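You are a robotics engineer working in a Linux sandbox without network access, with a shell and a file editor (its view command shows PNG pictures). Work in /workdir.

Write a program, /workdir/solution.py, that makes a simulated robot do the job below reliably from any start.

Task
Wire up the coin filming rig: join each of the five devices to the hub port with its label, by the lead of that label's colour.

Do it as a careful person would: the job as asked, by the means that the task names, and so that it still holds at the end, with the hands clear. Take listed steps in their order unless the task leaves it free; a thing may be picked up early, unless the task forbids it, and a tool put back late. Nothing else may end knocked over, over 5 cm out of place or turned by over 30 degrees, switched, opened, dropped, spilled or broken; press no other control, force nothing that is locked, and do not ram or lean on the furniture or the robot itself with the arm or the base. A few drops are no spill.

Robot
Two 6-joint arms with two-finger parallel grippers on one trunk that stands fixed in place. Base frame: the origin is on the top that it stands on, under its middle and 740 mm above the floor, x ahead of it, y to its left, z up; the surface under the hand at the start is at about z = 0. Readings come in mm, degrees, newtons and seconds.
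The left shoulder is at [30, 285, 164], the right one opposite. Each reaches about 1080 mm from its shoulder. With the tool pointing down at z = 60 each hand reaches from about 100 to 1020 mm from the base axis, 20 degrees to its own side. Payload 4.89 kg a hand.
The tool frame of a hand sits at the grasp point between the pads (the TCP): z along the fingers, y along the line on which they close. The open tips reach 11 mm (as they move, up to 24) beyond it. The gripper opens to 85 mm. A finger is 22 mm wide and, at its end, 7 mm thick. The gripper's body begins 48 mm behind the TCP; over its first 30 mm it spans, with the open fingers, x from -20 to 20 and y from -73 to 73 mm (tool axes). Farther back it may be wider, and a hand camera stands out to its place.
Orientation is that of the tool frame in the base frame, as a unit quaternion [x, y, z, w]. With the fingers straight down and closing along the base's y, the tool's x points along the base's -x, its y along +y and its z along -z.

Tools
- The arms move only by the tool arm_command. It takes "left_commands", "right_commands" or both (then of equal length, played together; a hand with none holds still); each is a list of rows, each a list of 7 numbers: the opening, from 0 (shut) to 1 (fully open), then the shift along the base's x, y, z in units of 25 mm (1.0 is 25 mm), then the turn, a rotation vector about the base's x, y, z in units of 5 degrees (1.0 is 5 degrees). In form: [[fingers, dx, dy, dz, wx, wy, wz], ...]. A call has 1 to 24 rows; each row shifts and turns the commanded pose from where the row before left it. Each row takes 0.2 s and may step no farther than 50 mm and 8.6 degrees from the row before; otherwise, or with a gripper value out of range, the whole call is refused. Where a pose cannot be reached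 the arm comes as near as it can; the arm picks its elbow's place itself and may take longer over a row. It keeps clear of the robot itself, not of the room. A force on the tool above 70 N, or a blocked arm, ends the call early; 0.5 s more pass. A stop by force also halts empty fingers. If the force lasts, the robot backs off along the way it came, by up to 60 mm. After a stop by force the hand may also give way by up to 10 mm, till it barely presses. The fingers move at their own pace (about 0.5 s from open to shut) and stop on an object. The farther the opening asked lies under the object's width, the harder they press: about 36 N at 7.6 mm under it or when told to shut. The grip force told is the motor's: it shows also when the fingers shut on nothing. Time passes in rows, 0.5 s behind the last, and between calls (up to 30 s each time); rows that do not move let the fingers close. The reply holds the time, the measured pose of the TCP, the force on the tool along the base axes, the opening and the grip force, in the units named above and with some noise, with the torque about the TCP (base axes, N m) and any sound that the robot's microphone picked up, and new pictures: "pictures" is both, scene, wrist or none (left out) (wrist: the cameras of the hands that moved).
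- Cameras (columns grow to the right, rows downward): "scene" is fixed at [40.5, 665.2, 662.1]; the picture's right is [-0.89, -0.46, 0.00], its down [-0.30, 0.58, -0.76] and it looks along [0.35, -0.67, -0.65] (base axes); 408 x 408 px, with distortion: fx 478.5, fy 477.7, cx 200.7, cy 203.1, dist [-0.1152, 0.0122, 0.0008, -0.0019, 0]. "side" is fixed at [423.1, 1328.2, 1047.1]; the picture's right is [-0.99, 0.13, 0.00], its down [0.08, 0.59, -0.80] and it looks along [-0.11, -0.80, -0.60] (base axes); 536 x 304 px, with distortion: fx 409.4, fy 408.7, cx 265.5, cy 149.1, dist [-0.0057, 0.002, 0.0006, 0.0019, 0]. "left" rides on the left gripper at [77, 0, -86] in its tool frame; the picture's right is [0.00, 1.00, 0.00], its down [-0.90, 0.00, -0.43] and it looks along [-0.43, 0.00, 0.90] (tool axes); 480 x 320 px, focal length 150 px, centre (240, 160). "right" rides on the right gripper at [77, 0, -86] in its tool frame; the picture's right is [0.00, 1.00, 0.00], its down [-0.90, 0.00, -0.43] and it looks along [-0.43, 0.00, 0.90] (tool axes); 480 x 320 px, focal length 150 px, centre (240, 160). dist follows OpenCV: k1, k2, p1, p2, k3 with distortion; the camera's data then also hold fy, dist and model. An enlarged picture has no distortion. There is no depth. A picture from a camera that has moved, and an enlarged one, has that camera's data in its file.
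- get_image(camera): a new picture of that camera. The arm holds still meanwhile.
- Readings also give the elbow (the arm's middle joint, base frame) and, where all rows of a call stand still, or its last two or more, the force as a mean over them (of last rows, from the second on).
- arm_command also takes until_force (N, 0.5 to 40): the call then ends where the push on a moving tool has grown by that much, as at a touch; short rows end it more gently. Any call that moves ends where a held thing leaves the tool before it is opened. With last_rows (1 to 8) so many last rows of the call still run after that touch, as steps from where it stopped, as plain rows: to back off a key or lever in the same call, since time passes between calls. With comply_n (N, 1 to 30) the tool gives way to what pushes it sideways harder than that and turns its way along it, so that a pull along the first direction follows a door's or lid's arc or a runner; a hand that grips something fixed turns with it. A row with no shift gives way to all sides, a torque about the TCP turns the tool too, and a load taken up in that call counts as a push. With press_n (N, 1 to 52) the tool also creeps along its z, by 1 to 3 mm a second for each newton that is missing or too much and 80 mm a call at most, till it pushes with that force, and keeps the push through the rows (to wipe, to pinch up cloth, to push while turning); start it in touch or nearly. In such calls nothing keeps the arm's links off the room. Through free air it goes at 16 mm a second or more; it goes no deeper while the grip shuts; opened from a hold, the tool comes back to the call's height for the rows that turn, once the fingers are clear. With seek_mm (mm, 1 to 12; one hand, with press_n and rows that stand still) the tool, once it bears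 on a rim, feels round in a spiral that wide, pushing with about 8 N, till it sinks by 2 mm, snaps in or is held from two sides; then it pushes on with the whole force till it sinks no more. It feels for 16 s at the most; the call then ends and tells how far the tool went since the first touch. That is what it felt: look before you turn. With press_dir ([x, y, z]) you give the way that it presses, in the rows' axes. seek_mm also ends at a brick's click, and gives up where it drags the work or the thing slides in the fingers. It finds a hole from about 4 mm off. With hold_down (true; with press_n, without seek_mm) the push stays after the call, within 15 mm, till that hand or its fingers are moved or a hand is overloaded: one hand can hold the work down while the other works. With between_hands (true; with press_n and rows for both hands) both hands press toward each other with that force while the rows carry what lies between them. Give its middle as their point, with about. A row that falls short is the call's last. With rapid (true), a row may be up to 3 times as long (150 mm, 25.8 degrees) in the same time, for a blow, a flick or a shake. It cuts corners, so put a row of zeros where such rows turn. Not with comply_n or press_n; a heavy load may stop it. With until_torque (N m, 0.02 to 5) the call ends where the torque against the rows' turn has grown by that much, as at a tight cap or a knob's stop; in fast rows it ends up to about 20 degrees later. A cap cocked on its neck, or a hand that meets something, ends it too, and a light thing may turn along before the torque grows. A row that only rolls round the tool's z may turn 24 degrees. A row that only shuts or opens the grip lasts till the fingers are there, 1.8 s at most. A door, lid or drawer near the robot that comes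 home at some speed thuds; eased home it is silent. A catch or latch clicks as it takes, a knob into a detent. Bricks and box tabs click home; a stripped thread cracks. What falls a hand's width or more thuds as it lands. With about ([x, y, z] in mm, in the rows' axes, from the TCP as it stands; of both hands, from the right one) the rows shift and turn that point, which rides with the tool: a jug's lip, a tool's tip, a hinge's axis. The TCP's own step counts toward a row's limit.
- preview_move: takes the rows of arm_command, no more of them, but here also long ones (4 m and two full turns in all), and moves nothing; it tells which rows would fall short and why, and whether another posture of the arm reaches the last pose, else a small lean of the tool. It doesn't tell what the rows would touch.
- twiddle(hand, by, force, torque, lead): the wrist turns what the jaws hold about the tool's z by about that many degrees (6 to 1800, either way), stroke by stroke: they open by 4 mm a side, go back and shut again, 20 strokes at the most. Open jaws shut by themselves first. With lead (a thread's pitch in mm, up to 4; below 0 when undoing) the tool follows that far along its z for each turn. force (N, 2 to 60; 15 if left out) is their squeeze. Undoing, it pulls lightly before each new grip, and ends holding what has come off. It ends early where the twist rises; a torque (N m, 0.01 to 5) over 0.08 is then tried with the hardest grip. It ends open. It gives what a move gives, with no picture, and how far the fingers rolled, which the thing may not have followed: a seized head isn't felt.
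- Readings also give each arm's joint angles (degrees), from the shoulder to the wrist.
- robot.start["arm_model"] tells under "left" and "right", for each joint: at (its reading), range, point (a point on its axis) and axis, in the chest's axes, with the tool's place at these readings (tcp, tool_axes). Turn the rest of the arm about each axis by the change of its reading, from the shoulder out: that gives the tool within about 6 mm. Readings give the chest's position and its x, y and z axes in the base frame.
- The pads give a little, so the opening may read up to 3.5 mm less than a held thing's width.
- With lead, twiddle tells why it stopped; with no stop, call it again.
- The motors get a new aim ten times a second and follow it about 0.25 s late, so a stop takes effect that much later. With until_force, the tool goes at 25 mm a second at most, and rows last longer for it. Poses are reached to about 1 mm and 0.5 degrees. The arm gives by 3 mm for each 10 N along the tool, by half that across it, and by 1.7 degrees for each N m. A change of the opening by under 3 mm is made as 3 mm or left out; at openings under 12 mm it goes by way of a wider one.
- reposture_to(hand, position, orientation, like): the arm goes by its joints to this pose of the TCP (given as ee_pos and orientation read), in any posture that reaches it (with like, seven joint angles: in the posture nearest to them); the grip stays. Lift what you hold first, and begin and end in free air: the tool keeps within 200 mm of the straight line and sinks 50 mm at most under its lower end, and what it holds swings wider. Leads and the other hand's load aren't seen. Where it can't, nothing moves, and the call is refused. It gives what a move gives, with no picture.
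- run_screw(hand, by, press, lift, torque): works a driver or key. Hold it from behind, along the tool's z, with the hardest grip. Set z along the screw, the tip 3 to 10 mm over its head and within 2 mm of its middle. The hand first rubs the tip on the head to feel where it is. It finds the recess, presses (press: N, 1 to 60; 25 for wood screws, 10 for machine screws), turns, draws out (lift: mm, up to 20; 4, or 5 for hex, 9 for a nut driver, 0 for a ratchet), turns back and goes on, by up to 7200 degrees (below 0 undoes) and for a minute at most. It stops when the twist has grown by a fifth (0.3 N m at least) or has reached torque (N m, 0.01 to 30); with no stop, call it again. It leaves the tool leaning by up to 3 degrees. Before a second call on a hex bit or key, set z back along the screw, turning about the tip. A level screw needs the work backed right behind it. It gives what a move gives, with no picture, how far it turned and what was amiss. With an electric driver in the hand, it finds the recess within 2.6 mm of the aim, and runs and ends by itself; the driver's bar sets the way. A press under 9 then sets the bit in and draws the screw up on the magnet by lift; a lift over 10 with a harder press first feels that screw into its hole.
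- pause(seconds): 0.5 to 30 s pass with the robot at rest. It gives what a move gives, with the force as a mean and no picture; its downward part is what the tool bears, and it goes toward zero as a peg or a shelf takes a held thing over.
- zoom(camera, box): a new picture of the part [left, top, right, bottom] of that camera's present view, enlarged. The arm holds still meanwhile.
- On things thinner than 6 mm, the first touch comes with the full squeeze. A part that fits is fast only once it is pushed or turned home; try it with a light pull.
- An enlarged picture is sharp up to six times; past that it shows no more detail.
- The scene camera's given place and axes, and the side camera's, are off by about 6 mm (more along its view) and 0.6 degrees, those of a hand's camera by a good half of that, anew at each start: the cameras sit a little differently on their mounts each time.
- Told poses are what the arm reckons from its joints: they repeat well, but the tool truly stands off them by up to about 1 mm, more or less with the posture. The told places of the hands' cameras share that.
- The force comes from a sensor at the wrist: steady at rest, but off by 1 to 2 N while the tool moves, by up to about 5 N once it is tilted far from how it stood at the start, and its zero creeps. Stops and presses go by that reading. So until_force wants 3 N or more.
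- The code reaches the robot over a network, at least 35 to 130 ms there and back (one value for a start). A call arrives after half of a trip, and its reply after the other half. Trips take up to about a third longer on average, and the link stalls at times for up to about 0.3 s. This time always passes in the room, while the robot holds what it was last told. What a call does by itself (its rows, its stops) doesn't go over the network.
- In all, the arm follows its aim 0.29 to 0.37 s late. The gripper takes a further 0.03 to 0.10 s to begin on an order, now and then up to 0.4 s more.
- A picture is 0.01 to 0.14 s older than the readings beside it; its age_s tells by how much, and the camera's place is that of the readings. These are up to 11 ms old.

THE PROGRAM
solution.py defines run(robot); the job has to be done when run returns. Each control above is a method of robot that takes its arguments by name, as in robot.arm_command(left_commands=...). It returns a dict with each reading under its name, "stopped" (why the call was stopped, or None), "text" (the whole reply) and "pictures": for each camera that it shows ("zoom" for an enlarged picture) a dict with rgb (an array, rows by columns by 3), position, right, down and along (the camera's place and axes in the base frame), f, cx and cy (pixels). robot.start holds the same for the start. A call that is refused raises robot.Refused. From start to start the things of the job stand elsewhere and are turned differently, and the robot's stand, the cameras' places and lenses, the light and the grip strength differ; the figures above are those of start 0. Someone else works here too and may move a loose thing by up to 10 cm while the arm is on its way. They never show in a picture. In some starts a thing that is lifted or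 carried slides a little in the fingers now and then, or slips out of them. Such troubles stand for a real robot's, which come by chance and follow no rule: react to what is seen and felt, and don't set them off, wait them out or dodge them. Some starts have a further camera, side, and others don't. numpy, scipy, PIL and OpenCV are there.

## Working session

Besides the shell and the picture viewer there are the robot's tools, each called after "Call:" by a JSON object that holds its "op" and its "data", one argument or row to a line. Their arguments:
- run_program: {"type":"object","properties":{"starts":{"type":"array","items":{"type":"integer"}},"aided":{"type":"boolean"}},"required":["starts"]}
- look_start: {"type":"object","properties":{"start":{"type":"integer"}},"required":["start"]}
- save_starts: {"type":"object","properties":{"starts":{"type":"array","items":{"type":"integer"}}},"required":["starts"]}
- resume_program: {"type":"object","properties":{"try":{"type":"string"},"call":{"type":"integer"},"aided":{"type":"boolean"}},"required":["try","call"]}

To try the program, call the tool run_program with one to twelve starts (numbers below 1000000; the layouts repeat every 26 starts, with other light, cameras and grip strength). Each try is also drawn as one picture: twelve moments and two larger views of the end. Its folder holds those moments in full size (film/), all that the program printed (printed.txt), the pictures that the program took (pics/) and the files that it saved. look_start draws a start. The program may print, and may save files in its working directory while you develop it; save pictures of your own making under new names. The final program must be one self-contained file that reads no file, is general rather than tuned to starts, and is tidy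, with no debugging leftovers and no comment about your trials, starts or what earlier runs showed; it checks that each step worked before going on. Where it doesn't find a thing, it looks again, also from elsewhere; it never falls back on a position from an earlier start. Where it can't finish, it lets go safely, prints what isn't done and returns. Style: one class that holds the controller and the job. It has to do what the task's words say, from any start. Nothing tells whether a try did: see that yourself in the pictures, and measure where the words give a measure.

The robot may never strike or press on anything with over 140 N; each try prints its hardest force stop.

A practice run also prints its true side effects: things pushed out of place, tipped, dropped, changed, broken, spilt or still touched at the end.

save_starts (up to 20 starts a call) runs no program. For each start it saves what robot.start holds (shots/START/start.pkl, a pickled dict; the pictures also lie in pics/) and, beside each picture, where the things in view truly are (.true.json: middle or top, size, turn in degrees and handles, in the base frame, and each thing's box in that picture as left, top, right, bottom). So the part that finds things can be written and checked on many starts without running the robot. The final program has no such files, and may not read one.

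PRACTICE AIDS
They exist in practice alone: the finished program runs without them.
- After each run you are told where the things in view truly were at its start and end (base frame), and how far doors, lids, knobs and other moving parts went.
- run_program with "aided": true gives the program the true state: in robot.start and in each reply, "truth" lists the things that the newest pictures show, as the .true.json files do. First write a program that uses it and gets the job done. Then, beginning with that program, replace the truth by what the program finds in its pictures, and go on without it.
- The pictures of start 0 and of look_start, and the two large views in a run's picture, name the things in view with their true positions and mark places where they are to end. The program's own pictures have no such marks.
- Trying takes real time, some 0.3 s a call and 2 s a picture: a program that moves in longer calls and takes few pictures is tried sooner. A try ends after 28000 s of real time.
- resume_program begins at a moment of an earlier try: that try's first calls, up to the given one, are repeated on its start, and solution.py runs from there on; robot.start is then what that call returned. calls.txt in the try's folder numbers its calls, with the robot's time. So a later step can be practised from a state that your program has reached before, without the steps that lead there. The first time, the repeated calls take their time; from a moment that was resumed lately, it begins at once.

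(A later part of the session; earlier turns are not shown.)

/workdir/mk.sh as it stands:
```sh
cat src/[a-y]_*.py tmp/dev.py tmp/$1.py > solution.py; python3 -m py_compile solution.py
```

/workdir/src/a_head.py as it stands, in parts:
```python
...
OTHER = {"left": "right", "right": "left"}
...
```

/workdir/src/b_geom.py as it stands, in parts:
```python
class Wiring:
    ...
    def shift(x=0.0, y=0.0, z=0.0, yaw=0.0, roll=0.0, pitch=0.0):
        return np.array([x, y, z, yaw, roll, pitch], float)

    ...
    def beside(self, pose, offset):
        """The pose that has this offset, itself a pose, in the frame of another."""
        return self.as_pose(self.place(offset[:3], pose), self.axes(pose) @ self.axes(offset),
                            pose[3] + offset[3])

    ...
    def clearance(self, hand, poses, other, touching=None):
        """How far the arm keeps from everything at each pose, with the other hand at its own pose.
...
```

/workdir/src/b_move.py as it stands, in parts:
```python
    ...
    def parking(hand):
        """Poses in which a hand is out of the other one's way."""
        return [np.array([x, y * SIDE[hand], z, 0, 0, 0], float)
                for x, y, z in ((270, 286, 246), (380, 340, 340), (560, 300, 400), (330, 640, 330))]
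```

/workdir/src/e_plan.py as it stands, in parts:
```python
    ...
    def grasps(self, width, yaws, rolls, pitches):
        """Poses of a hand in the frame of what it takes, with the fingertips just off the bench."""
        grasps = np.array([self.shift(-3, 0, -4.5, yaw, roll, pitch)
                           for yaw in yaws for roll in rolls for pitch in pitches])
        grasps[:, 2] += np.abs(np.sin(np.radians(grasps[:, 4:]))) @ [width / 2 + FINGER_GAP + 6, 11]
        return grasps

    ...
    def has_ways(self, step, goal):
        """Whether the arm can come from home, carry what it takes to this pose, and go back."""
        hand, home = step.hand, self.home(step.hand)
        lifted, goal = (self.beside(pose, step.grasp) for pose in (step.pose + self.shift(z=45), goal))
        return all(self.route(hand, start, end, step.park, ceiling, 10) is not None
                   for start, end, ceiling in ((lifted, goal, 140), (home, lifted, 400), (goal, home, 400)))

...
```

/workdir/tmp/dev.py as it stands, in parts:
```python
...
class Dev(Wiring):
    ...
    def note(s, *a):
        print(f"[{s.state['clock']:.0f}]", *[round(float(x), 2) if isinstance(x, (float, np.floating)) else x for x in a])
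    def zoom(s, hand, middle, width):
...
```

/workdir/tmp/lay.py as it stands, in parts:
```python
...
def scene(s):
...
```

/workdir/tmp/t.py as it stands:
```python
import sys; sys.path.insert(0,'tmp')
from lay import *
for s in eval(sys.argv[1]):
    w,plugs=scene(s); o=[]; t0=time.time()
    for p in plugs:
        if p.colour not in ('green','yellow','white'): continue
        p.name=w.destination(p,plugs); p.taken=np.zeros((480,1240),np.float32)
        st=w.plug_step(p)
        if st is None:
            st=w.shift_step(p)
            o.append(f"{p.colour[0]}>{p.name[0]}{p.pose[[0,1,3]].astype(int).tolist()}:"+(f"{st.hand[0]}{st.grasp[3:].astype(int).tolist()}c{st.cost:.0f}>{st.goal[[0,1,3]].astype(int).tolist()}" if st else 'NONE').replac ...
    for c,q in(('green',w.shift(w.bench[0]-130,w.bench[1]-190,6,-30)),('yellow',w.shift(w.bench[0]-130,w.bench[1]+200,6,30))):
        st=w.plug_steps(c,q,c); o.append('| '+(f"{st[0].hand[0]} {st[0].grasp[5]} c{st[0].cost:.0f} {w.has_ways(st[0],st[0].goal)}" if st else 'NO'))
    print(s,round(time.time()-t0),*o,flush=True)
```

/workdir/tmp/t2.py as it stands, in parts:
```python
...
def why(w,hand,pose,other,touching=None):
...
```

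View /workdir/start0/pics/000_scene.png

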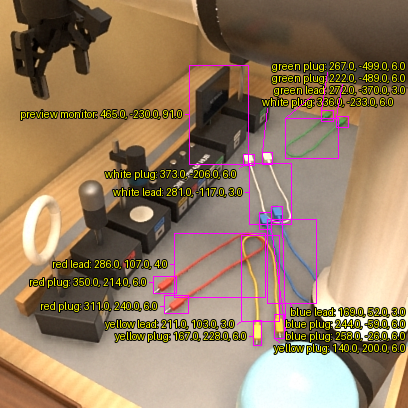

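```bash
cd /workdir && nproc && free -g && ls runs | tail -8 && ls runs/021* && cat tmp/t2.py && head -c 1500 runs/021*/calls.txt
```

```text
2
               total        used        free      shared  buff/cache   available
Mem:               3           0           3           0           0           3
Swap:              0           0           0
016_start11
017_start0
018_start0
019_start0
019_start11
020_start0
021_start0
022_start17
calls.txt
dev.pkl
film
film.png
pics
printed.txt
solution.py
import sys; sys.path.insert(0,'tmp')
from lay import *
def why(w,hand,pose,other,touching=None):
    balls,radii,J=w.arm(hand,pose); x,y,z=balls[0].T; o={}
    o['wall']=(y-w.bench[1]-S.SIDE_WALL-radii).min()
    def block(l,lo,hi): return np.linalg.norm(np.maximum(np.maximum(lo-l,l-hi),0),axis=1)-radii
    for n,b in w.boxes.items():
        _,half,_,(f,bk,th,bo,top)=S.BOXES[n]; l=(balls[0]-[*b[:2],0])@w.axes(b)
        g=block(l,np.array([f,-th,bo]),np.array([bk,th,top])); o[n+'T%d'%g.argmin()]=g.min()
        g=block(l,np.array([0,-half,0]),np.array([100,half,60]))[4:]; o[n+'L%d'%(g.argmin()+4)]=g.min()
    for k,B in(('foot',S.MAST_FOOT),('mast',S.MAST)): g=block(balls[0],*map(np.array,B)); o[k+'%d'%g.argmin()]=g.min()
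    ob,os_,_=w.arm(S.OTHER[hand],other); g=np.linalg.norm(balls[0][:,None]-ob[0],axis=2)-os_-10-radii[:,None]; o['other%s'%(np.unravel_index(g.argmin(),g.shape),)]=g.min()
    return J[0].round(), {k.replace('np.int64',''):round(v) for k,v in o.items() if v<18}
if __name__=='__main__':
  for s,c,xy in((1,'white',242),(9,'white',276),(16,'green',260),(19,'white',271),(6,'green',259)):
    w,plugs=scene(s); p=[p for p in plugs if p.colour==c and p.pose[0]==xy][0]; p.name=w.destination(p,plugs)
    st=w.plug_steps(c,p.pose,p.name); print(s,len(st))
    for x in st[:5]:
        lifted,goal=(w.beside(q,x.grasp) for q in (x.pose+w.shift(z=45),x.goal)); home=w.home(x.hand)
        print('  ',x.hand,x.grasp[5],x.park[:2],round(x.cost),[w.route(x.hand,a,b,x.park,ce,10) is not None for a,b,ce in((lifted,goal,140),(home,lifted,400),(goal,home,400))])
    for h in S.HANDS:
        for pi in(-10,-20): print('  ',h,pi,*why(w,h,w.beside(w.seat(c,p.name),w.shift(-20,0,0,0,0,pi)),w.home(S.OTHER[h])),'|',*why(w,h,w.beside(p.pose,w.shift(-3,0,0,0,0,pi)),w.home(S.OTHER[h])))
    print('   home',*why(w,'right',w.home('right'),w.home('left')))
1 3.1 s arm_command
2 4.8 s arm_command
3 4.9 s zoom
4 5.0 s zoom
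5 5.1 s zoom
6 5.3 s zoom
7 5.4 s zoom
8 5.5 s zoom
9 8.7 s arm_command
10 8.8 s zoom
11 12.0 s arm_command
12 12.1 s zoom
13 13.9 s arm_command
14 14.0 s zoom
15 18.1 s arm_command
16 18.2 s zoom
17 21.6 s arm_command
18 24.5 s arm_command
19 24.6 s zoom
20 27.8 s arm_command
21 27.9 s zoom
22 29.7 s arm_command
23 29.8 s zoom
24 33.0 s arm_command
25 33.1 s zoom
26 36.3 s arm_command
27 38.0 s arm_command
28 38.1 s zoom
29 38.2 s zoom
30 38.3 s zoom
31 38.5 s zoom
32 38.5 s zoom
33 38.7 s zoom
34 40.5 s arm_command
35 42.2 s arm_command
36 42.2 s zoom
37 42.3 s zoom
38 42.4 s zoom
39 42.4 s zoom
40 42.8 s zoom
41 42.9 s zoom
42 42.9 s zoom
43 43.0 s zoom
44 45.1 s arm_command
45 48.0 s arm_command
46 48.1 s zoom
47 49.6 s arm_command
48 49.7 s zoom
49 51.0 s arm_command
50 52.3 s arm_command
51 54.2 s arm_command
52 55.8 s arm_command
53 55.8 s zoom
54 58.6 s arm_command
55 62.0 s arm_command
56 62.1 s zoom
57 62.1 s zoom
58 67.1 s arm_command
59 68.4 s arm_command
60 69.7 s arm_command
61 72.4 s arm_command
62 74.9 s arm_command
63 78.6 s arm_command
64 78.7 s zoom
65 78.8 s zoom
66 82.0 s arm_command
67 84.3 s arm_command
68 85.8 s arm_command
69 87.7 s arm_command
70 90.6 s arm_command
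71 91.5 s arm_command
72 91.6 s zoom
73 91.6 s zoom
74 91.7 s zoom
75 91.8 s zoom
76 92.2 s zoom
77 92.2 s zoom
78 92.3 s zoom
79 92.4 s zoom
80 94.6 s arm_command
81 98.2 s arm_command
82 98.2 s zoom
83 99.8 s arm_command
8
```

```bash
cd /workdir && sed -i 's/step.park, ceiling, 10) is not None/step.park, ceiling, LEAST_ROOM) is not None/' src/e_plan.py && python3 - <<'E'
s=open('tmp/dev.py').read()
s=s.replace("""        print(f"[{s.state['clock']:.0f}]", *[round(float(x), 2) if isinstance(x, (float, np.floating)) else x for x in a])""",
"""        with open('notes.txt', 'a') as f:
            print(f"[{s.state['clock']:.0f}]", *[round(float(x), 2) if isinstance(x, (float, np.floating)) else x for x in a], file=f)
        if a and isinstance(a[0], str) and a[0] in ('SETBACK', 'filled'): print(f"[{s.state['clock']:.0f}]", *a)""")
open('tmp/dev.py','w').write(s)
E
sh mk.sh x4; timeout 500 python3 tmp/t.py '(1,17)'
```

```text
1 7 y>y[246, 415, 118]:l[0,0,-30]c0>[301,319,88] | l -15.0 c6 True | NO
17 5 g>g[256, -496, -100]:r[180,6,-10]c14>[331,-496,-70] | l -4.0 c26 True | l -8.0 c1 True
```

```bash
cd /workdir && cat > tmp/t3.py <<'E'
import sys; sys.path.insert(0,'tmp')
from t2 import *
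w,plugs=scene(1)
print({k:v[[0,1,3]] for k,v in w.boxes.items()})
seat=w.seat('yellow','yellow')
for h in S.HANDS:
  for pi in (-20,-15,-8,-4,0):
    g=w.grasps(12,[0],[0],[pi])[0]
    for x,z in ((0,0),(-15,0),(-15,30)):
        p=w.beside(w.beside(seat,w.shift(x,0,z)),g)
        print(h,pi,x,z,w.clearance(h,p,w.parking(S.OTHER[h])[3],'yellow').round(),*why(w,h,p,w.parking(S.OTHER[h])[3]))
E
python3 tmp/t3.py; for p in 1; do grep -A12 "== start 1$" tmp/truth.txt; done
```

```text
{'yellow': array([365., 420.,   0.]), 'red': array([365., 320.,   0.]), 'blue': array([365., 220.,   0.]), 'hub': array([365.,  60.,   0.]), 'white': array([ 348., -134.,    0.]), 'green': array([ 365., -270.,    0.])}
left -20 0 0 [-100.] [-43. -34. 167. 148.  77. -41.] {}
left -20 -15 0 [-100.] [-47. -45. 168. 137.  76. -45.] {'mast34': 5}
left -20 -15 30 [-100.] [-47. -53. 164. 125.  76. -45.] {'mast34': -22}
left -15 0 0 [-100.] [-37. -28. 163. 148.  81. -37.] {}
left -15 -15 0 [-100.] [-41. -35. 165. 141.  80. -40.] {}
left -15 -15 30 [-100.] [-41. -43. 161. 130.  80. -40.] {}
left -8 0 0 [14.] [-32. -21. 158. 144.  86. -32.] {'yellowL10': 14}
left -8 -15 0 [-100.] [-34. -26. 160. 140.  85. -34.] {}
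left -8 -15 30 [46.] [-34. -33. 156. 130.  85. -34.] {}
left -4 0 0 [11.] [-30. -18. 155. 140.  88. -30.] {'yellowL10': 11}
left -4 -15 0 [22.] [-32. -22. 157. 138.  88. -32.] {}
left -4 -15 30 [40.] [-32. -28. 154. 129.  88. -32.] {}
left 0 0 0 [7.] [-28. -15. 152. 137.  90. -28.] {'yellowT19': 17, 'yellowL10': 7}
left 0 -15 0 [18.] [-29. -19. 154. 136.  90. -29.] {}
left 0 -15 30 [32.] [-29. -24. 151. 127.  90. -29.] {}
right -20 0 0 [-65.] [ 68.  62.  43. 113. 108.  67.] {'mast34': -8, 'other((49), (27))': -65}
right -20 -15 0 [-78.] [ 69.  61.  44. 113. 109.  68.] {'mast34': -16, 'other((49), (27))': -78}
right -20 -15 30 [-67.] [ 69.  60.  43. 110. 109.  68.] {'mast34': -18, 'other((49), (27))': -67}
right -15 0 0 [-45.] [ 66.  63.  41. 109. 104.  66.] {'mast34': 2, 'other((49), (27))': -45}
right -15 -15 0 [-58.] [ 67.  62.  42. 110. 104.  67.] {'mast34': -6, 'other((49), (27))': -58}
right -15 -15 30 [-46.] [ 67.  60.  40. 107. 104.  67.] {'mast34': -7, 'other((49), (27))': -46}
right -8 0 0 [-16.] [ 65.  64.  37. 104.  97.  64.] {'yellowL10': 14, 'mast34': 17, 'other((49), (27))': -16}
right -8 -15 0 [-29.] [ 65.  63.  38. 105.  97.  65.] {'mast34': 10, 'other((49), (27))': -29}
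right -8 -15 30 [-26.] [ 65.  62.  36. 101.  97.  65.] {'mast34': 8, 'other((17), (24))': -26}
right -4 0 0 [-5.] [ 63.  65.  34. 101.  94.  63.] {'yellowL10': 11, 'other((17), (24))': -5}
right -4 -15 0 [-16.] [ 64.  64.  36. 102.  94.  64.] {'other((17), (24))': -16}
right -4 -15 30 [-20.] [64. 63. 34. 98. 94. 64.] {'mast34': 17, 'other((17), (24))': -20}
right 0 0 0 [0.] [62. 66. 31. 97. 90. 62.] {'yellowT19': 17, 'yellowL10': 7, 'other((17), (24))': 0}
right 0 -15 0 [-12.] [63. 65. 33. 98. 90. 63.] {'other((17), (24))': -12}
right 0 -15 30 [-14.] [63. 64. 30. 95. 90. 63.] {'other((17), (24))': -14}
```

Call:
{"op": "run_program", "data": {
  "starts": [0,1,6,11]
}}

```text
start 0: the program ran to its end; ended at 625 s after 430 calls; force stops 0; side effects: none; picture: runs/023_start0/film.png
truly, at the start (base frame, mm): yellow lead middle [211.0, 103.0, 3.0]; yellow plug middle [140.0, 200.0, 6.0], turned 26.0 degrees; yellow plug middle [167.0, 228.0, 6.0], turned 22.0 degrees; red lead middle [286.0, 107.0, 4.0]; red plug middle [311.0, 240.0, 6.0], turned -19.0 degrees; red plug middle [350.0, 214.0, 6.0], turned -16.0 degrees; blue lead middle [169.0, 52.0, 3.0]; blue plug middle [244.0, -59.0, 6.0], turned -145.0 degrees; blue plug middle [258.0, -26.0, 6.0], turned -140.0 degrees; white lead middle [281.0, -117.0, 3.0]; white plug middle [336.0, -233.0, 6.0], turned -144.0 degrees; white plug middle [373.0, -206.0, 6.0], turned -144.0 degrees; green lead middle [272.0, -370.0, 3.0]; green plug middle [222.0, -489.0, 6.0], turned 168.0 degrees; green plug middle [267.0, -499.0, 6.0], turned 168.0 degrees; preview monitor middle [465.0, -230.0, 91.0], turned -90.0 degrees
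truly, at the end (base frame, mm): yellow lead middle [299.0, 164.0, 17.0]; yellow plug middle [395.0, 317.0, 26.0], turned -67.0 degrees; yellow plug middle [403.0, 38.0, 26.0], turned -91.0 degrees; red lead middle [312.0, 91.0, 16.0]; red plug middle [405.0, 220.0, 26.0], turned -90.0 degrees; red plug middle [405.0, -1.0, 26.0], turned -90.0 degrees; blue lead middle [283.0, 48.0, 16.0]; blue plug middle [402.0, -39.0, 26.0], turned -90.0 degrees; blue plug middle [402.0, 120.0, 26.0], turned -90.0 degrees; white lead middle [284.0, -155.0, 10.0]; white plug middle [402.0, -230.0, 26.0], turned -90.0 degrees; white plug middle [402.0, -77.0, 26.0], turned -89.0 degrees; green lead middle [314.0, -242.0, 14.0]; green plug middle [404.0, -115.0, 26.0], turned -89.0 degrees; green plug middle [403.0, -372.0, 26.0], turned -94.0 degrees; ring light middle [454.0, 341.0, 126.0], turned -68.0 degrees
[452] SETBACK the yellow plug has slid in the fingers
[516] SETBACK the yellow plug has slid in the fingers
[624] filled 10
real 1508

start 1: the program crashed; ended at 512 s after 296 calls; force stops 0; side effects: none; picture: runs/023_start1/film.png
truly, at the start (base frame, mm): yellow lead middle [313.0, 328.0, 10.0]; yellow plug middle [246.0, 415.0, 6.0], turned 28.0 degrees; yellow plug middle [287.0, 437.0, 6.0], turned 28.0 degrees; red lead middle [213.0, 174.0, 6.0]; red plug middle [175.0, 297.0, 6.0], turned 2.0 degrees; red plug middle [223.0, 305.0, 6.0], turned 7.0 degrees; blue lead middle [200.0, 174.0, 3.0]; blue plug middle [115.0, 79.0, 6.0], turned 150.0 degrees; blue plug middle [154.0, 55.0, 6.0], turned 151.0 degrees; white lead middle [266.0, 51.0, 4.0]; white plug middle [242.0, -71.0, 7.0], turned 177.0 degrees; white plug middle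 [282.0, -77.0, 6.0], turned 176.0 degrees; green lead middle [222.0, -89.0, 3.0]; green plug middle [138.0, -188.0, 6.0], turned 151.0 degrees; green plug middle [178.0, -212.0, 6.0], turned 150.0 degrees; preview monitor middle [398.0, -134.0, 91.0], turned -90.0 degrees
truly, at the end (base frame, mm): yellow lead middle [229.0, 226.0, 13.0]; yellow plug middle [253.0, 419.0, 6.0], turned -2.0 degrees; yellow plug middle [353.0, 136.0, 26.0], turned -90.0 degrees; red lead middle [210.0, 109.0, 10.0]; red plug middle [174.0, 257.0, 6.0], turned 4.0 degrees; red plug middle [355.0, 98.0, 26.0], turned -90.0 degrees; blue lead middle [201.0, 174.0, 3.0]; blue plug middle [115.0, 79.0, 6.0], turned 150.0 degrees; blue plug middle [154.0, 55.0, 6.0], turned 151.0 degrees; white lead middle [221.0, 32.0, 7.0]; white plug middle [150.0, -94.0, 6.0], turned 176.0 degrees; white plug middle [352.0, 22.0, 26.0], turned -89.0 degrees; green lead middle [252.0, -135.0, 12.0]; green plug middle [353.0, -277.0, 26.0], turned -89.0 degrees; green plug middle [354.0, -16.0, 26.0], turned -90.0 degrees; video microscope middle [393.0, 220.0, 105.0], turned -91.0 degrees
[368] SETBACK the white plug has slid in the fingers
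[499] SETBACK the white plug has slid in the fingers
real 1138
Traceback (most recent call last):
  File "solution.py", line 1182, in run
    try: w.work()
         ~~~~~~^^
  File "solution.py", line 1128, in work
    plugs, _ = self.survey()
               ~~~~~~~~~~~^^
  File "solution.py", line 754, in survey
    self.go_home()
    ~~~~~~~~~~~~^^
  File "solution.py", line 750, in go_home
    self.travel(hand, self.home(hand))
    ~~~~~~~~~~~^^^^^^^^^^^^^^^^^^^^^^^
  File "solution.py", line 302, in travel
    raise RuntimeError(f"the {hand} arm has no clear way")
RuntimeError: the right arm has no clear way

start 6: the program ran to its end; ended at 506 s after 362 calls; force stops 0; side effects: none; picture: runs/023_start6/film.png
truly, at the start (base frame, mm): yellow lead middle [239.0, 199.0, 3.0]; yellow plug middle [144.0, 285.0, 6.0], turned 37.0 degrees; yellow plug middle [181.0, 313.0, 6.0], turned 37.0 degrees; red lead middle [271.0, -19.0, 4.0]; red plug middle [297.0, 109.0, 6.0], turned -25.0 degrees; red plug middle [343.0, 89.0, 6.0], turned -17.0 degrees; blue lead middle [232.0, -2.0, 3.0]; blue plug middle [157.0, -107.0, 6.0], turned 155.0 degrees; blue plug middle [201.0, -124.0, 6.0], turned 153.0 degrees; white lead middle [309.0, -54.0, 3.0]; white plug middle [307.0, -179.0, 6.0], turned -170.0 degrees; white plug middle [352.0, -176.0, 6.0], turned -169.0 degrees; green lead middle [256.0, -202.0, 3.0]; green plug middle [259.0, -332.0, 6.0], turned -169.0 degrees; green plug middle [304.0, -323.0, 6.0], turned -169.0 degrees; video camera middle [427.0, -368.0, 110.0], turned -88.0 degrees
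truly, at the end (base frame, mm): yellow lead middle [298.0, 176.0, 12.0]; yellow plug middle [392.0, 319.0, 26.0], turned -83.0 degrees; yellow plug middle [403.0, 36.0, 26.0], turned -90.0 degrees; red lead middle [293.0, 100.0, 12.0]; red plug middle [405.0, 220.0, 26.0], turned -90.0 degrees; red plug middle [405.0, -2.0, 26.0], turned -90.0 degrees; blue lead middle [283.0, 37.0, 11.0]; blue plug middle [403.0, -40.0, 26.0], turned -90.0 degrees; blue plug middle [402.0, 120.0, 26.0], turned -90.0 degrees; white lead middle [284.0, -151.0, 10.0]; white plug middle [402.0, -230.0, 26.0], turned -90.0 degrees; white plug middle [402.0, -78.0, 26.0], turned -90.0 degrees; green lead middle [290.0, -241.0, 12.0]; green plug middle [392.0, -368.0, 26.0], turned -89.0 degrees; green plug middle [404.0, -116.0, 26.0], turned -90.0 degrees; video camera middle [453.0, -367.0, 110.0], turned -89.0 degrees
[455] SETBACK something lies beside the blue lead
[505] filled 10
real 1184

start 11: the program ran to its end; ended at 647 s after 480 calls; force stops 0; side effects: none; picture: runs/023_start11/film.png
truly, at the start (base frame, mm): yellow lead middle [151.0, 248.0, 3.0]; yellow plug middle [206.0, 363.0, 6.0], turned -36.0 degrees; yellow plug middle [244.0, 336.0, 6.0], turned -36.0 degrees; red lead middle [321.0, 22.0, 3.0]; red plug middle [334.0, 153.0, 6.0], turned -21.0 degrees; red plug middle [378.0, 136.0, 6.0], turned -10.0 degrees; blue lead middle [178.0, -40.0, 3.0]; blue plug middle [184.0, -168.0, 6.0], turned -167.0 degrees; blue plug middle [229.0, -157.0, 6.0], turned -167.0 degrees; white lead middle [314.0, -92.0, 3.0]; white plug middle [292.0, -227.0, 6.0], turned -178.0 degrees; white plug middle [338.0, -205.0, 6.0], turned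 171.0 degrees; green lead middle [207.0, -228.0, 25.0]; green plug middle [208.0, -337.0, 6.0], turned -155.0 degrees; green plug middle [250.0, -318.0, 6.0], turned -155.0 degrees; microphone middle [465.0, 220.0, 96.0], turned -90.0 degrees
truly, at the end (base frame, mm): yellow lead middle [325.0, 183.0, 18.0]; yellow plug middle [398.0, 339.0, 26.0], turned 100.0 degrees; yellow plug middle [402.0, 36.0, 25.0], turned 89.0 degrees; red lead middle [288.0, 107.0, 11.0]; red plug middle [403.0, 219.0, 26.0], turned -89.0 degrees; red plug middle [405.0, -2.0, 26.0], turned -91.0 degrees; blue lead middle [282.0, 40.0, 14.0]; blue plug middle [402.0, -40.0, 25.0], turned -90.0 degrees; blue plug middle [402.0, 120.0, 26.0], turned -90.0 degrees; white lead middle [285.0, -22.0, 9.0]; white plug middle [289.0, -154.0, 6.0], turned -172.0 degrees; white plug middle [402.0, -78.0, 26.0], turned -90.0 degrees; green lead middle [288.0, -84.0, 8.0]; green plug middle [288.0, -193.0, 8.0], turned -153.0 degrees; green plug middle [264.0, -200.0, 7.0], turned 162.0 degrees; video camera middle [465.0, -370.0, 110.0], turned -90.0 degrees
[245] SETBACK something lies beside the white lead
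[266] SETBACK something lies beside the green lead
[307] SETBACK the yellow plug has slid in the fingers
[460] SETBACK something lies beside the yellow lead
[607] SETBACK something lies beside the green lead
[644] filled 7
real 1351
```

```bash
cd /workdir && cat runs/023_start0/notes.txt | cut -c1-220
```

```text
[38] {'h': [408, -38, -2], 'y': [394, 322, 18], 'b': [415, 120, -1], 'r': [415, 220, -1], 'g': [405, -368, -4], 'w': [415, -230, 0]} [415.52 -39.13] {'left', 'right'}
[42] plan white hub [ 374. -206.  -55.] 2.13 0.0 ('plug_in', 20, 'right', array([  0.,   0., -20.]), array([270., 286.]), 4, array([ 374., -206.,  -55.]), array([380., -75.,  -2.]))
[48] plug [ 373.45 -206.      5.74  -54.38   -0.37    0.48] 1.0
[61] port [406.43 -75.79  26.    -1.78] [-0.46  0.38 -0.16] 1.0
[61] slip [0.11 0.14] [0.1  0.22]
[72] pushed [ 9.72 -0.29 -0.51  0.32  0.25  0.73] snap stopped in row 12 (right hand): the force on the tool change
[78] plan white white [ 324. -213.  -50.] 2.17 0.0 ('plug_in', 20, 'right', array([  0.,   0., -15.]), array([270., 286.]), -4, array([ 324., -213.,  -50.]), array([ 388., -230.,    0.]))
[84] plug [ 323.49 -212.6     5.76  -50.05    0.28    1.29] 1.0
[97] port [ 414.3  -229.35   26.     -0.12] [-1.05  0.73 -0.27] 1.0
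[97] slip [-0.05  0.15] [0.17 0.35]
[107] pushed [ 1.54 -0.49 -0.53  0.    0.01  0.57] snap stopped in row 9 (right hand): the force on the tool changed
[113] plan red hub [349. 212.  74.] 2.4 0.0 ('plug_in', 12, 'left', array([  0.,   0., -15.]), array([ 270., -286.]), -2, array([349., 212.,  74.]), array([386.,   1.,  -2.]))
[120] plug [348.9  211.68   6.18  74.1   -0.62  -0.19] 1.0
[136] port [414.81  -0.56  26.    -0.25] [-2.68 -0.55  1.54] 1.0
[136] slip [0.17 0.28] [0.99 1.08]
[146] pushed [-0.35 -0.3  -0.34 -0.19  0.17  0.65] snap stopped in row 11 (left hand): the force on the tool changed
[153] plan red red [303. 200.  65.] 2.4 0.0 ('plug_in', 12, 'left', array([  0.,   0., -15.]), array([ 270., -286.]), -4, array([303., 200.,  65.]), array([383., 220.,  -1.]))
[160] plug [302.61 199.37   6.02  65.21  -0.58  -0.04] 1.0
[173] port [413.91 219.3   26.     0.52] [-0.64 -0.44  1.64] 1.0
[173] slip [ 0.08 -0.16] [0.2  0.55]
[183] pushed [ 1.93  0.48 -0.34 -0.16  0.07  0.95] snap stopped in row 11 (left hand): the force on the tool changed
[189] plan blue blue [265. -37. -15.] 2.39 0.0 ('plug_in', 17, 'left', array([  0.,   0., -20.]), array([ 270., -286.]), 1, array([265., -37., -15.]), array([388., 121.,  -1.]))
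[196] plug [264.3  -37.62   6.01 -14.91   0.64   1.11] 1.0
[211] port [414.08 119.5   26.     0.24] [-0.5  -0.61  1.25] 1.0
[211] slip [0.01 0.02] [0.21 0.48]
[221] pushed [ 1.19  0.38 -0.24 -0.34  0.13  0.84] snap stopped in row 10 (left hand): the force on the tool changed
[228] plan blue hub [ 216. -124.  -50.] 2.36 0.09 ('lay_aside', 5, 'right', array([0., 0., 0.]), array([270., 286.]), -1, array([194., -91., -63.]), array([246., -45., -63.]))
[254] plan blue hub [266. -81. -64.] 2.39 0.0 ('plug_in', 17, 'right', array([  0.,   0., -15.]), array([270., 286.]), -1, array([266., -81., -64.]), array([388., -38.,  -0.]))
[260] plug [266.36 -82.09   4.94 -63.32  -0.18   1.2 ] 1.0
[274] port [415.64 -38.88  26.     0.32] [ 0.99 -0.32  0.56] 1.0
[274] slip [0.12 0.05] [0.43 0.4 ]
[285] pushed [ 1.22  0.24 -1.09  0.15  0.06  0.74] snap stopped in row 10 (right hand): the force on the tool change
[291] plan green green [ 223. -487. -102.] 2.4 0.0 ('lay_aside', 16, 'left', array([  0., -12., -30.]), array([ 380., -340.]), 31, array([ 223., -487., -102.]), array([ 319., -542.,  -72.]))
[304] plug [ 221.29 -487.38    5.89 -102.64   -0.2     1.17] 1.0
[332] plan green hub [ 319. -544.  -72.] 2.39 0.0 ('plug_in', 16, 'right', array([ 0.,  0., -6.]), array([270., 286.]), 2, array([ 319., -544.,  -72.]), array([ 385., -115.,    0.]))
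[338] plug [ 318.63 -543.57    5.97  -71.48    3.39    4.71] 0.86
[363] port [ 415.73 -114.5    26.      0.32] [-0.55  0.38 -0.  ] 0.89
[363] slip [0.07 0.36] [0.21 0.09]
[373] pushed [ 0.35 -0.23 -1.65 -0.1  -0.35  0.6 ] snap stopped in row 10 (right hand): the force on the tool change
[380] plan green green [ 265. -366.  -93.] 2.4 0.0 ('plug_in', 16, 'left', array([  0.,   0., -15.]), array([ 380., -340.]), 25, array([ 265., -366.,  -93.]), array([ 374., -365.,   -4.]))
[390] plug [ 263.53 -366.73    4.97  -93.31   -0.09    1.6 ] 1.0
[404] port [ 402.94 -367.24   26.     -4.21] [-1.81  0.14  0.18] 1.0
[404] slip [0.12 0.18] [0.01 0.03]
[415] pushed [13.01 -4.6  -0.62 -0.22 -0.41  1.54] snap stopped in row 16 (left hand): the force on the tool changed
[426] plan yellow hub [167. 225. 114.] 2.4 0.0 ('plug_in', 12, 'left', array([  0.,   0., -15.]), array([ 270., -286.]), -3, array([167., 225., 114.]), array([387.,  37.,   0.]))
[434] plug [167.2  226.41   5.92 111.09  -0.54   0.  ] 1.0
[452] port [414.6   37.48  26.    -0.19] [-0.29 -0.01 -0.51] 1.0
[452] slip [1.75 2.25] [0.5  0.36]
[452] SETBACK the yellow plug has slid in the fingers
[472] plan yellow yellow [135. 208. 105.] 2.38 0.0 ('plug_in', 12, 'left', array([  0.,   0., -15.]), array([ 270., -286.]), -5, array([135., 208., 105.]), array([367., 313.,  18.]))
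[480] plug [136.31 208.26   7.63 103.73  -1.65   1.86] 1.0
[499] port [393.31 321.29  26.    18.82] [-0.49 -0.2   0.87] 1.0
[499] slip [ 0.12 -0.13] [-0.37  0.29]
[510] pushed [10.93  1.01 -2.13  0.35  0.29  0.86]  stopped in row 13 (left hand): the force on the tool changed
[516] port [381.7  309.58  26.    22.8 ] [-14.77  -7.35   3.97] 1.0
[516] slip [1.25 0.95] [-0.37  0.29]
[516] SETBACK the yellow plug has slid in the fingers
[536] plan yellow hub [177. 241. 119.] 2.38 0.0 ('plug_in', 12, 'left', array([  0.,   0., -15.]), array([ 270., -286.]), -3, array([177., 241., 119.]), array([387.,  38.,  -0.]))
[544] plug [177.48 241.73   5.94 119.08  -0.47  -0.03] 1.0
[562] port [415.21  37.24  26.    -0.4 ] [ 0.62 -0.24 -0.21] 1.0
[562] slip [-0.14 -0.03] [0.4  0.42]
[573] pushed [ 0.47  0.27 -0.09 -0.33 -0.26  0.83] snap stopped in row 10 (left hand): the force on the tool changed
[580] plan yellow yellow [137. 222.  96.] 2.4 0.0 ('plug_in', 12, 'left', array([  0.,   0., -15.]), array([ 270., -286.]), -5, array([137., 222.,  96.]), array([356., 299.,  23.]))
[587] plug [137.28 223.19   5.95  94.01  -0.59  -0.13] 1.0
[605] port [381.59 309.14  26.    22.72] [-0.27 -0.36 -0.08] 1.0
[605] slip [ 0.14 -0.15] [0.18 0.84]
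[617] pushed [28.64  2.25 -0.54  0.24  0.34  0.48] snap stopped in row 18 (left hand): the force on the tool changed
[624] filled 10
```

View /workdir/runs/023_start0/film.png

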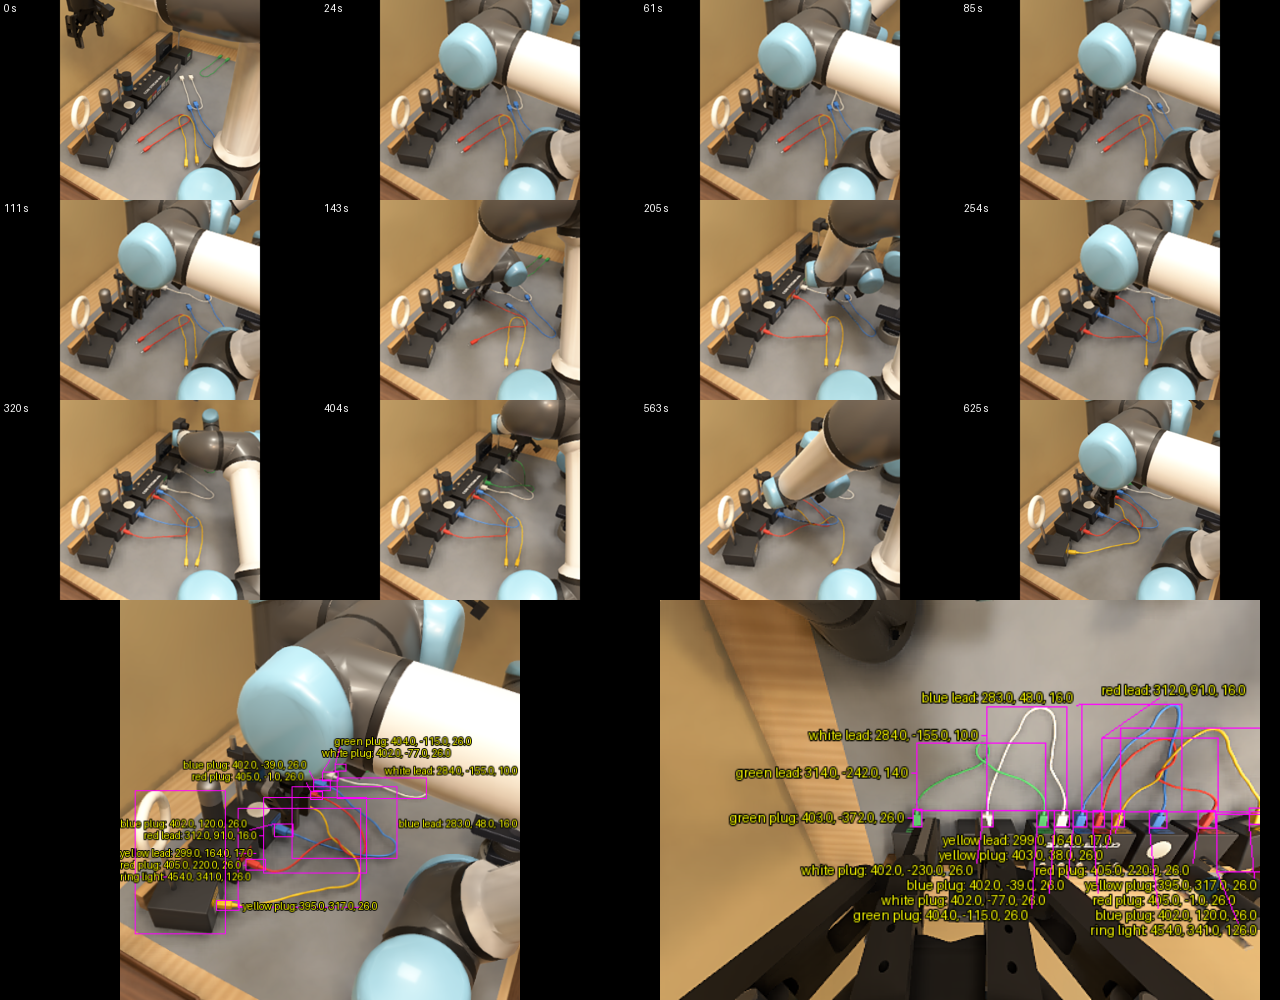

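```bash
cd /workdir && for s in 1 11; do echo == $s; sed 's/array//g; s/stopped in row.*//; s/  */ /g' runs/023_start$s/notes.txt | cut -c1-200; done
```

```text
== 1
[41] {'h': [364, 61, -1], 'r': [365, 320, 0], 'w': [351, -139, 4], 'y': [343, 428, 11], 'b': [343, 220, -1], 'g': [354, -278, 3]} [365.33 59.98] {'right', 'left'}
[45] plan yellow hub [287. 438. 118.] 2.4 0.0 None
[45] plan yellow yellow [246. 416. 118.] 2.4 0.0 ('lay_aside', 12, 'left', ([ 0., 6., -20.]), ([ 270., -286.]), 3, ([246., 416., 118.]), ([246., 616., 118.]))
[60] plug [245.55 416.56 5.73 117.87 -0.01 0.12] 1.0
[88] plan yellow yellow [357. 498. 44.] 1.79 0.0 ('lay_aside', 5, 'right', ([0., 0., 0.]), ([560., 300.]), 14, ([311., 416., 27.]), ([265., 273., 27.]))
[138] plan yellow hub [323. 353. 54.] 2.4 0.0 ('plug_in', 12, 'right', ([ 0., 0., -20.]), ([380., 340.]), 26, ([323., 353., 54.]), ([337., 137., -1.]))
[155] plug [320.43 352.45 7.42 52.37 0.85 -1.63] 1.0
[171] port [365.18 136.6 26. -0.53] [0.17 0.04 0.25] 1.0
[171] slip [-0.36 -0. ] [0.35 0.38]
[181] pushed [-0.57 0.42 1.09 0.11 0.3 0.77] snap 
[194] plan yellow yellow [253. 435. 89.] 2.4 0.0 None
[194] plan red hub [223. 304. 97.] 2.34 0.0 ('plug_in', 12, 'left', ([ 0., 0., -15.]), ([ 270., -286.]), -4, ([223., 304., 97.]), ([333., 99., -1.]))
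[206] plug [223.58 303.52 6.11 96.89 -0.31 0.1 ] 1.0
[222] port [365.13 98.45 26. -0.73] [ 0.3 -0.15 -0.2 ] 0.94
[222] slip [0.08 0.15] [-0.16 -0.12]
[233] pushed [ 1.51 -0.52 -0.38 -0.53 0.16 0.76] snap 
[239] plan yellow yellow [253. 430. 90.] 2.4 0.0 None
[239] plan green hub [ 178. -208. -120.] 2.38 0.0 ('plug_in', 16, 'left', ([ 0., 0., -15.]), ([ 270., -286.]), 2, ([ 178., -208., -120.]), ([333., -15., -1.]))
[252] plug [ 177.38 -210.95 5.62 -120.04 -0.41 0.93] 0.99
[269] port [364.39 -16.62 26. -0.16] [ 0.2 -1.07 0.56] 1.0
[269] slip [-0.06 0.05] [0.16 0.28]
[280] pushed [ 2.2 0.37 -0.75 -0.09 -0.2 0.74] snap 
[287] plan yellow yellow [253. 430. 90.] 2.4 0.0 None
[287] plan green green [ 149. -173. -124.] 2.34 0.0 ('plug_in', 16, 'left', ([ 0., 0., -15.]), ([ 380., -340.]), 8, ([ 149., -173., -124.]), ([ 323., -280., 3.]))
[302] plug [ 147.75 -176.36 4.67 -123.81 -0.81 1.14] 1.0
[318] port [ 353.05 -279.45 26. 2.29] [-0.85 -1.24 -0.32] 1.0
[318] slip [0.03 0.04] [0.33 0.33]
[329] pushed [12.66 1.37 -1.58 -0.39 0.34 0.76] snap 
[340] plan yellow yellow [254. 420. 90.] 2.4 0.0 None
[340] plan white hub [ 281. -86. -102.] 1.9 0.01 ('plug_in', 20, 'right', ([ 0., 0., -15.]), ([270., 286.]), 7, ([ 281., -86., -102.]), ([339., 21., -0.]))
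[355] plug [282.6 -82.35 6.11 -99.06 -0.19 0.31] 0.98
[368] port [365.59 22.77 26. 0.56] [-0.11 1.4 0.72] 1.0
[368] slip [-1.35 0.23] [1.7 0.61]
[368] SETBACK the white plug has slid in the fingers
[383] plan yellow yellow [254. 420. 90.] 2.4 0.0 None
[383] plan white hub [ 284. -102. -77.] 1.99 0.0 ('plug_in', 20, 'right', ([ 0., 0., -20.]), ([270., 286.]), 1, ([ 284., -102., -77.]), ([339., 23., 1.]))
[398] plug [283.97 -97.48 8.8 -76.77 -0.73 15.54] 1.0
[411] port [365.53 22.68 26. 0.58] [-0.06 -0.09 0.02] 1.0
[411] slip [0.91 0.02] [0.34 0.08]
[421] pushed [ 2.47 -0.39 -0.7 0.13 0.11 0.74] snap 
[429] plan yellow yellow [254. 420. 90.] 2.4 0.0 None
[429] plan white white [ 221. -104. -88.] 2.0 0.07 ('lay_aside', 5, 'right', ([0., 0., 0.]), ([270., 286.]), 0, ([219., -44., -88.]), ([151., -28., -88.]))
[467] plan yellow yellow [254. 420. 90.] 2.4 0.0 None
[467] plan white white [149. -97. -93.] 1.76 0.0 ('plug_in', 20, 'right', ([ 0., 0., -15.]), ([270., 286.]), -2, ([149., -97., -93.]), ([ 324., -141., 4.]))
[484] plug [150.6 -93.54 6.05 -93.56 0.23 1.17] 1.0
[499] port [ 351.84 -139.34 26. 2.84] [ 0.65 -0.16 -1.23] 1.0
[499] slip [-1.5 0.25] [1.76 0.43]
[499] SETBACK the white plug has slid in the fingers
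== 11
[38] {'h': [415, -40, 0], 'y': [356, 323, 11], 'b': [414, 120, -1], 'r': [414, 220, -1], 'g': [416, -369, 0], 'w': [416, -229, 0]} [416.08 -39.53] {'right', 'left'}
[43] plan red hub [378. 134. 79.] 2.4 0.0 ('lay_aside', 12, 'left', ([ 0., -12., -20.]), ([ 270., -286.]), 25, ([378., 134., 79.]), ([378., 114., 49.]))
[52] plug [377.71 134.25 6.14 79.86 0.53 -0.11] 1.0
[70] plan red hub [383. 120. 70.] 2.4 0.0 ('lay_aside', 12, 'left', ([ 0., -12., -30.]), ([ 270., -286.]), 28, ([383., 120., 70.]), ([383., 100., 40.]))
[79] plug [382.06 118.78 4.6 68.6 2.86 -2.62] 0.96
[98] plan red hub [386. 104. 57.] 2.4 0.0 ('lay_aside', 12, 'left', ([ 0., -6., -30.]), ([ 270., -286.]), 20, ([386., 104., 57.]), ([369., 94., 57.]))
[106] plug [386.46 103.72 4.68 58.83 2.91 -4.68] 0.95
[124] plan red hub [371. 95. 64.] 2.4 0.0 ('plug_in', 12, 'left', ([ 0., 0., -15.]), ([ 270., -286.]), 11, ([371., 95., 64.]), ([383., -2., 0.]))
[131] plug [371.08 94.36 6.17 65.9 5.57 -1.66] 1.0
[144] port [414.38 -2.16 26. -0.68] [-0.78 -0.53 -0.96] 1.0
[144] slip [-0.03 -0.01] [0.79 0.65]
[154] pushed [ 0.66 0.45 -0.26 -0.07 0.44 0.93] snap 
[161] plan red red [326. 134. 58.] 2.4 0.0 ('plug_in', 12, 'left', ([ 0., 0., -15.]), ([ 270., -286.]), -1, ([326., 134., 58.]), ([382., 221., -1.]))
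[168] plug [325.82 131.98 7.29 58.3 -4.7 1.37] 0.99
[180] port [414.54 219.18 26. 0.92] [ 0.17 -0.82 2.03] 1.0
[180] slip [0.13 0.22] [ 0.11 -0. ]
[190] pushed [-0.62 -0.06 -0.28 -0.01 -0.12 0.03] snap 
[197] plan white hub [ 333. -168. -80.] 1.96 0.0 ('plug_in', 20, 'right', ([ 0., 0., -15.]), ([270., 286.]), -2, ([ 333., -168., -80.]), ([386., -78., -1.]))
[204] plug [ 328.9 -171.5 5.58 -79.25 -0.17 1.18] 1.0
[217] port [415.62 -76.95 26. -0.06] [2.13 1.22 0.63] 1.0
[217] slip [-0.04 0.32] [0.39 0.39]
[227] pushed [ 0.72 -0.74 -0.65 -0.16 0.14 0.73] snap 
[233] plan white white [ 285. -163. -81.] 1.84 0.0 ('plug_in', 20, 'right', ([ 0., 0., -15.]), ([270., 286.]), -4, ([ 285., -163., -81.]), ([ 389., -230., 0.]))
[240] plug [ 282.93 -167.32 5.72 -81.41 0.02 1.08] 1.0
[245] blocked [ 281.73 -163.98 8.39 -81.19 -0.09 -13.84] [ 282.48 -164.33 4.12 -81.41 0.02 -13.92]
[245] SETBACK something lies beside the white lead
[252] plan green hub [ 251. -316. -64.] 2.07 0.0 ('plug_in', 16, 'left', ([ 0., 0., -15.]), ([ 380., -340.]), 6, ([ 251., -316., -64.]), ([ 385., -115., -0.]))
[262] plug [ 250.6 -317.44 6.57 -64.67 -14.43 1.76] 1.0
[266] blocked [ 248.36 -314.42 6.98 -64.48 -14.53 -13.42] [ 248.95 -314.85 5.06 -64.67 -14.43 -13.24]
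[266] SETBACK something lies beside the green lead
[277] plan yellow hub [244. 336. 57.] 2.2 0.0 ('plug_in', 12, 'right', ([ 0., 0., -20.]), ([560., 300.]), 19, ([244., 336., 57.]), ([388., 37., -0.]))
[287] plug [243.5 336.91 5.96 53.96 -0.56 -0.07] 1.0
[307] port [415.61 37.02 26. -0.07] [-0.12 -0.03 -0.01] 1.0
[307] slip [1.48 1.73] [0.45 0.49]
[307] SETBACK the yellow plug has slid in the fingers
[332] plan blue blue [ 226. -151. -75.] 2.15 0.0 ('plug_in', 17, 'right', ([ 0., 0., -20.]), ([270., 286.]), 1, ([ 226., -151., -75.]), ([387., 121., -1.]))
[339] plug [ 225.96 -156.1 5.72 -75.81 -0.29 0.78] 1.0
[358] port [414.97 120.68 26. 0.11] [0.62 0.44 0.77] 1.0
[358] slip [0.09 0.1 ] [0.2 0.46]
[369] pushed [ 1.36 -0.29 -0.17 -0.01 -0.13 0.72] snap 
[376] plan blue hub [ 186. -164. -91.] 2.21 0.01 ('plug_in', 17, 'right', ([ 0., 0., -15.]), ([270., 286.]), -2, ([ 186., -164., -91.]), ([389., -39., -0.]))
[384] plug [ 186.02 -167.29 5.66 -89.6 -0.23 0.71] 1.0
[401] port [416.11 -39.44 26. 0.35] [ 0.6 -0.46 0.42] 1.0
[401] slip [ 0.12 -0.38] [0.14 0.39]
[411] pushed [-0.04 -0.34 -1.1 0.13 0.17 1.03] snap 
[418] plan yellow yellow [208. 361. 66.] 2.17 0.0 ('lay_aside', 5, 'left', ([ 0., 0., -8.]), ([ 270., -286.]), 0, ([101., 195., 75.]), ([231., 120., 75.]))
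[449] plan yellow hub [260. 306. 71.] 2.38 0.0 ('plug_in', 12, 'left', ([ 0., 0., -20.]), ([ 270., -286.]), -2, ([260., 306., 71.]), ([388., 36., 0.]))
[456] plug [259.89 305.24 6.04 71.21 -0.58 0.02] 1.0
[460] blocked [258.45 302.07 7.92 71.18 -0.41 -19.95] [258.93 302.4 5.3 71.21 -0.58 -19.98]
[460] SETBACK something lies beside the yellow lead
[467] plan yellow yellow [229. 319. 89.] 2.4 0.0 ('plug_in', 12, 'right', ([ 0., 0., -11.]), ([560., 300.]), 19, ([229., 319., 89.]), ([328., 318., 11.]))
[478] plug [227.85 318.88 5.86 87.84 -0.68 0.11] 1.0
[492] port [355.85 324.12 26. 10.76] [0.38 1.3 0.14] 1.0
[492] slip [-0.03 -0.1 ] [0.27 0.43]
[508] pushed [59.17 6.91 -0.4 0.49 0.93 1.36] snap 
[519] plan yellow hub [333. 397. 45.] 2.35 0.0 ('plug_in', 12, 'left', ([ 0., 0., -4.]), ([ 270., -286.]), 6, ([333., 397., 45.]), ([388., 36., 0.]))
[525] plug [332.9 396.27 6.09 42.71 -0.52 -0.05] 1.0
[547] port [415.27 35.77 26. -0.33] [-0.38 -0.79 -0.68] 0.88
[547] slip [-0.29 -0.8 ] [-0.15 0.41]
[557] pushed [ 0.85 0.08 -0.6 -0.36 -0.1 1.03] snap 
[564] plan green green [ 208. -333. -68.] 2.4 0.0 ('lay_aside', 16, 'right', ([ 0., -12., -20.]), ([270., 286.]), 10, ([ 208., -333., -68.]), ([ 318., -333., -68.]))
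[573] plug [ 207.92 -334.2 5.63 -68.57 -0.56 1.01] 1.0
[595] plan green green [ 292. -342. -105.] 2.39 0.04 ('plug_in', 16, 'right', ([ 0., 0., -11.]), ([270., 286.]), 1, ([ 292., -342., -105.]), ([ 385., -369., -0.]))
[603] plug [ 291.23 -342.9 5.7 -104.9 -0.17 0.82] 0.98
[607] blocked [ 292.34 -339.37 13.97 -105.04 -0.22 -10.1 ] [ 292.01 -339.97 3.34 -104.9 -0.17 -10.18]
[607] SETBACK something lies beside the green lead
[615] plan green hub [ 323. -329. -47.] 2.31 0.07 ('lay_aside', 5, 'right', ([0., 0., 0.]), ([270., 286.]), -3, ([ 279., -253., -83.]), ([ 262., -104., -83.]))
[644] plan white white [ 292. -149. -82.] 1.83 0.19 None
[644] plan green green [ 266. -196. -108.] 2.03 0.11 None
[644] plan green hub [ 289. -190. -66.] 2.02 0.13 None
[644] filled 7
```

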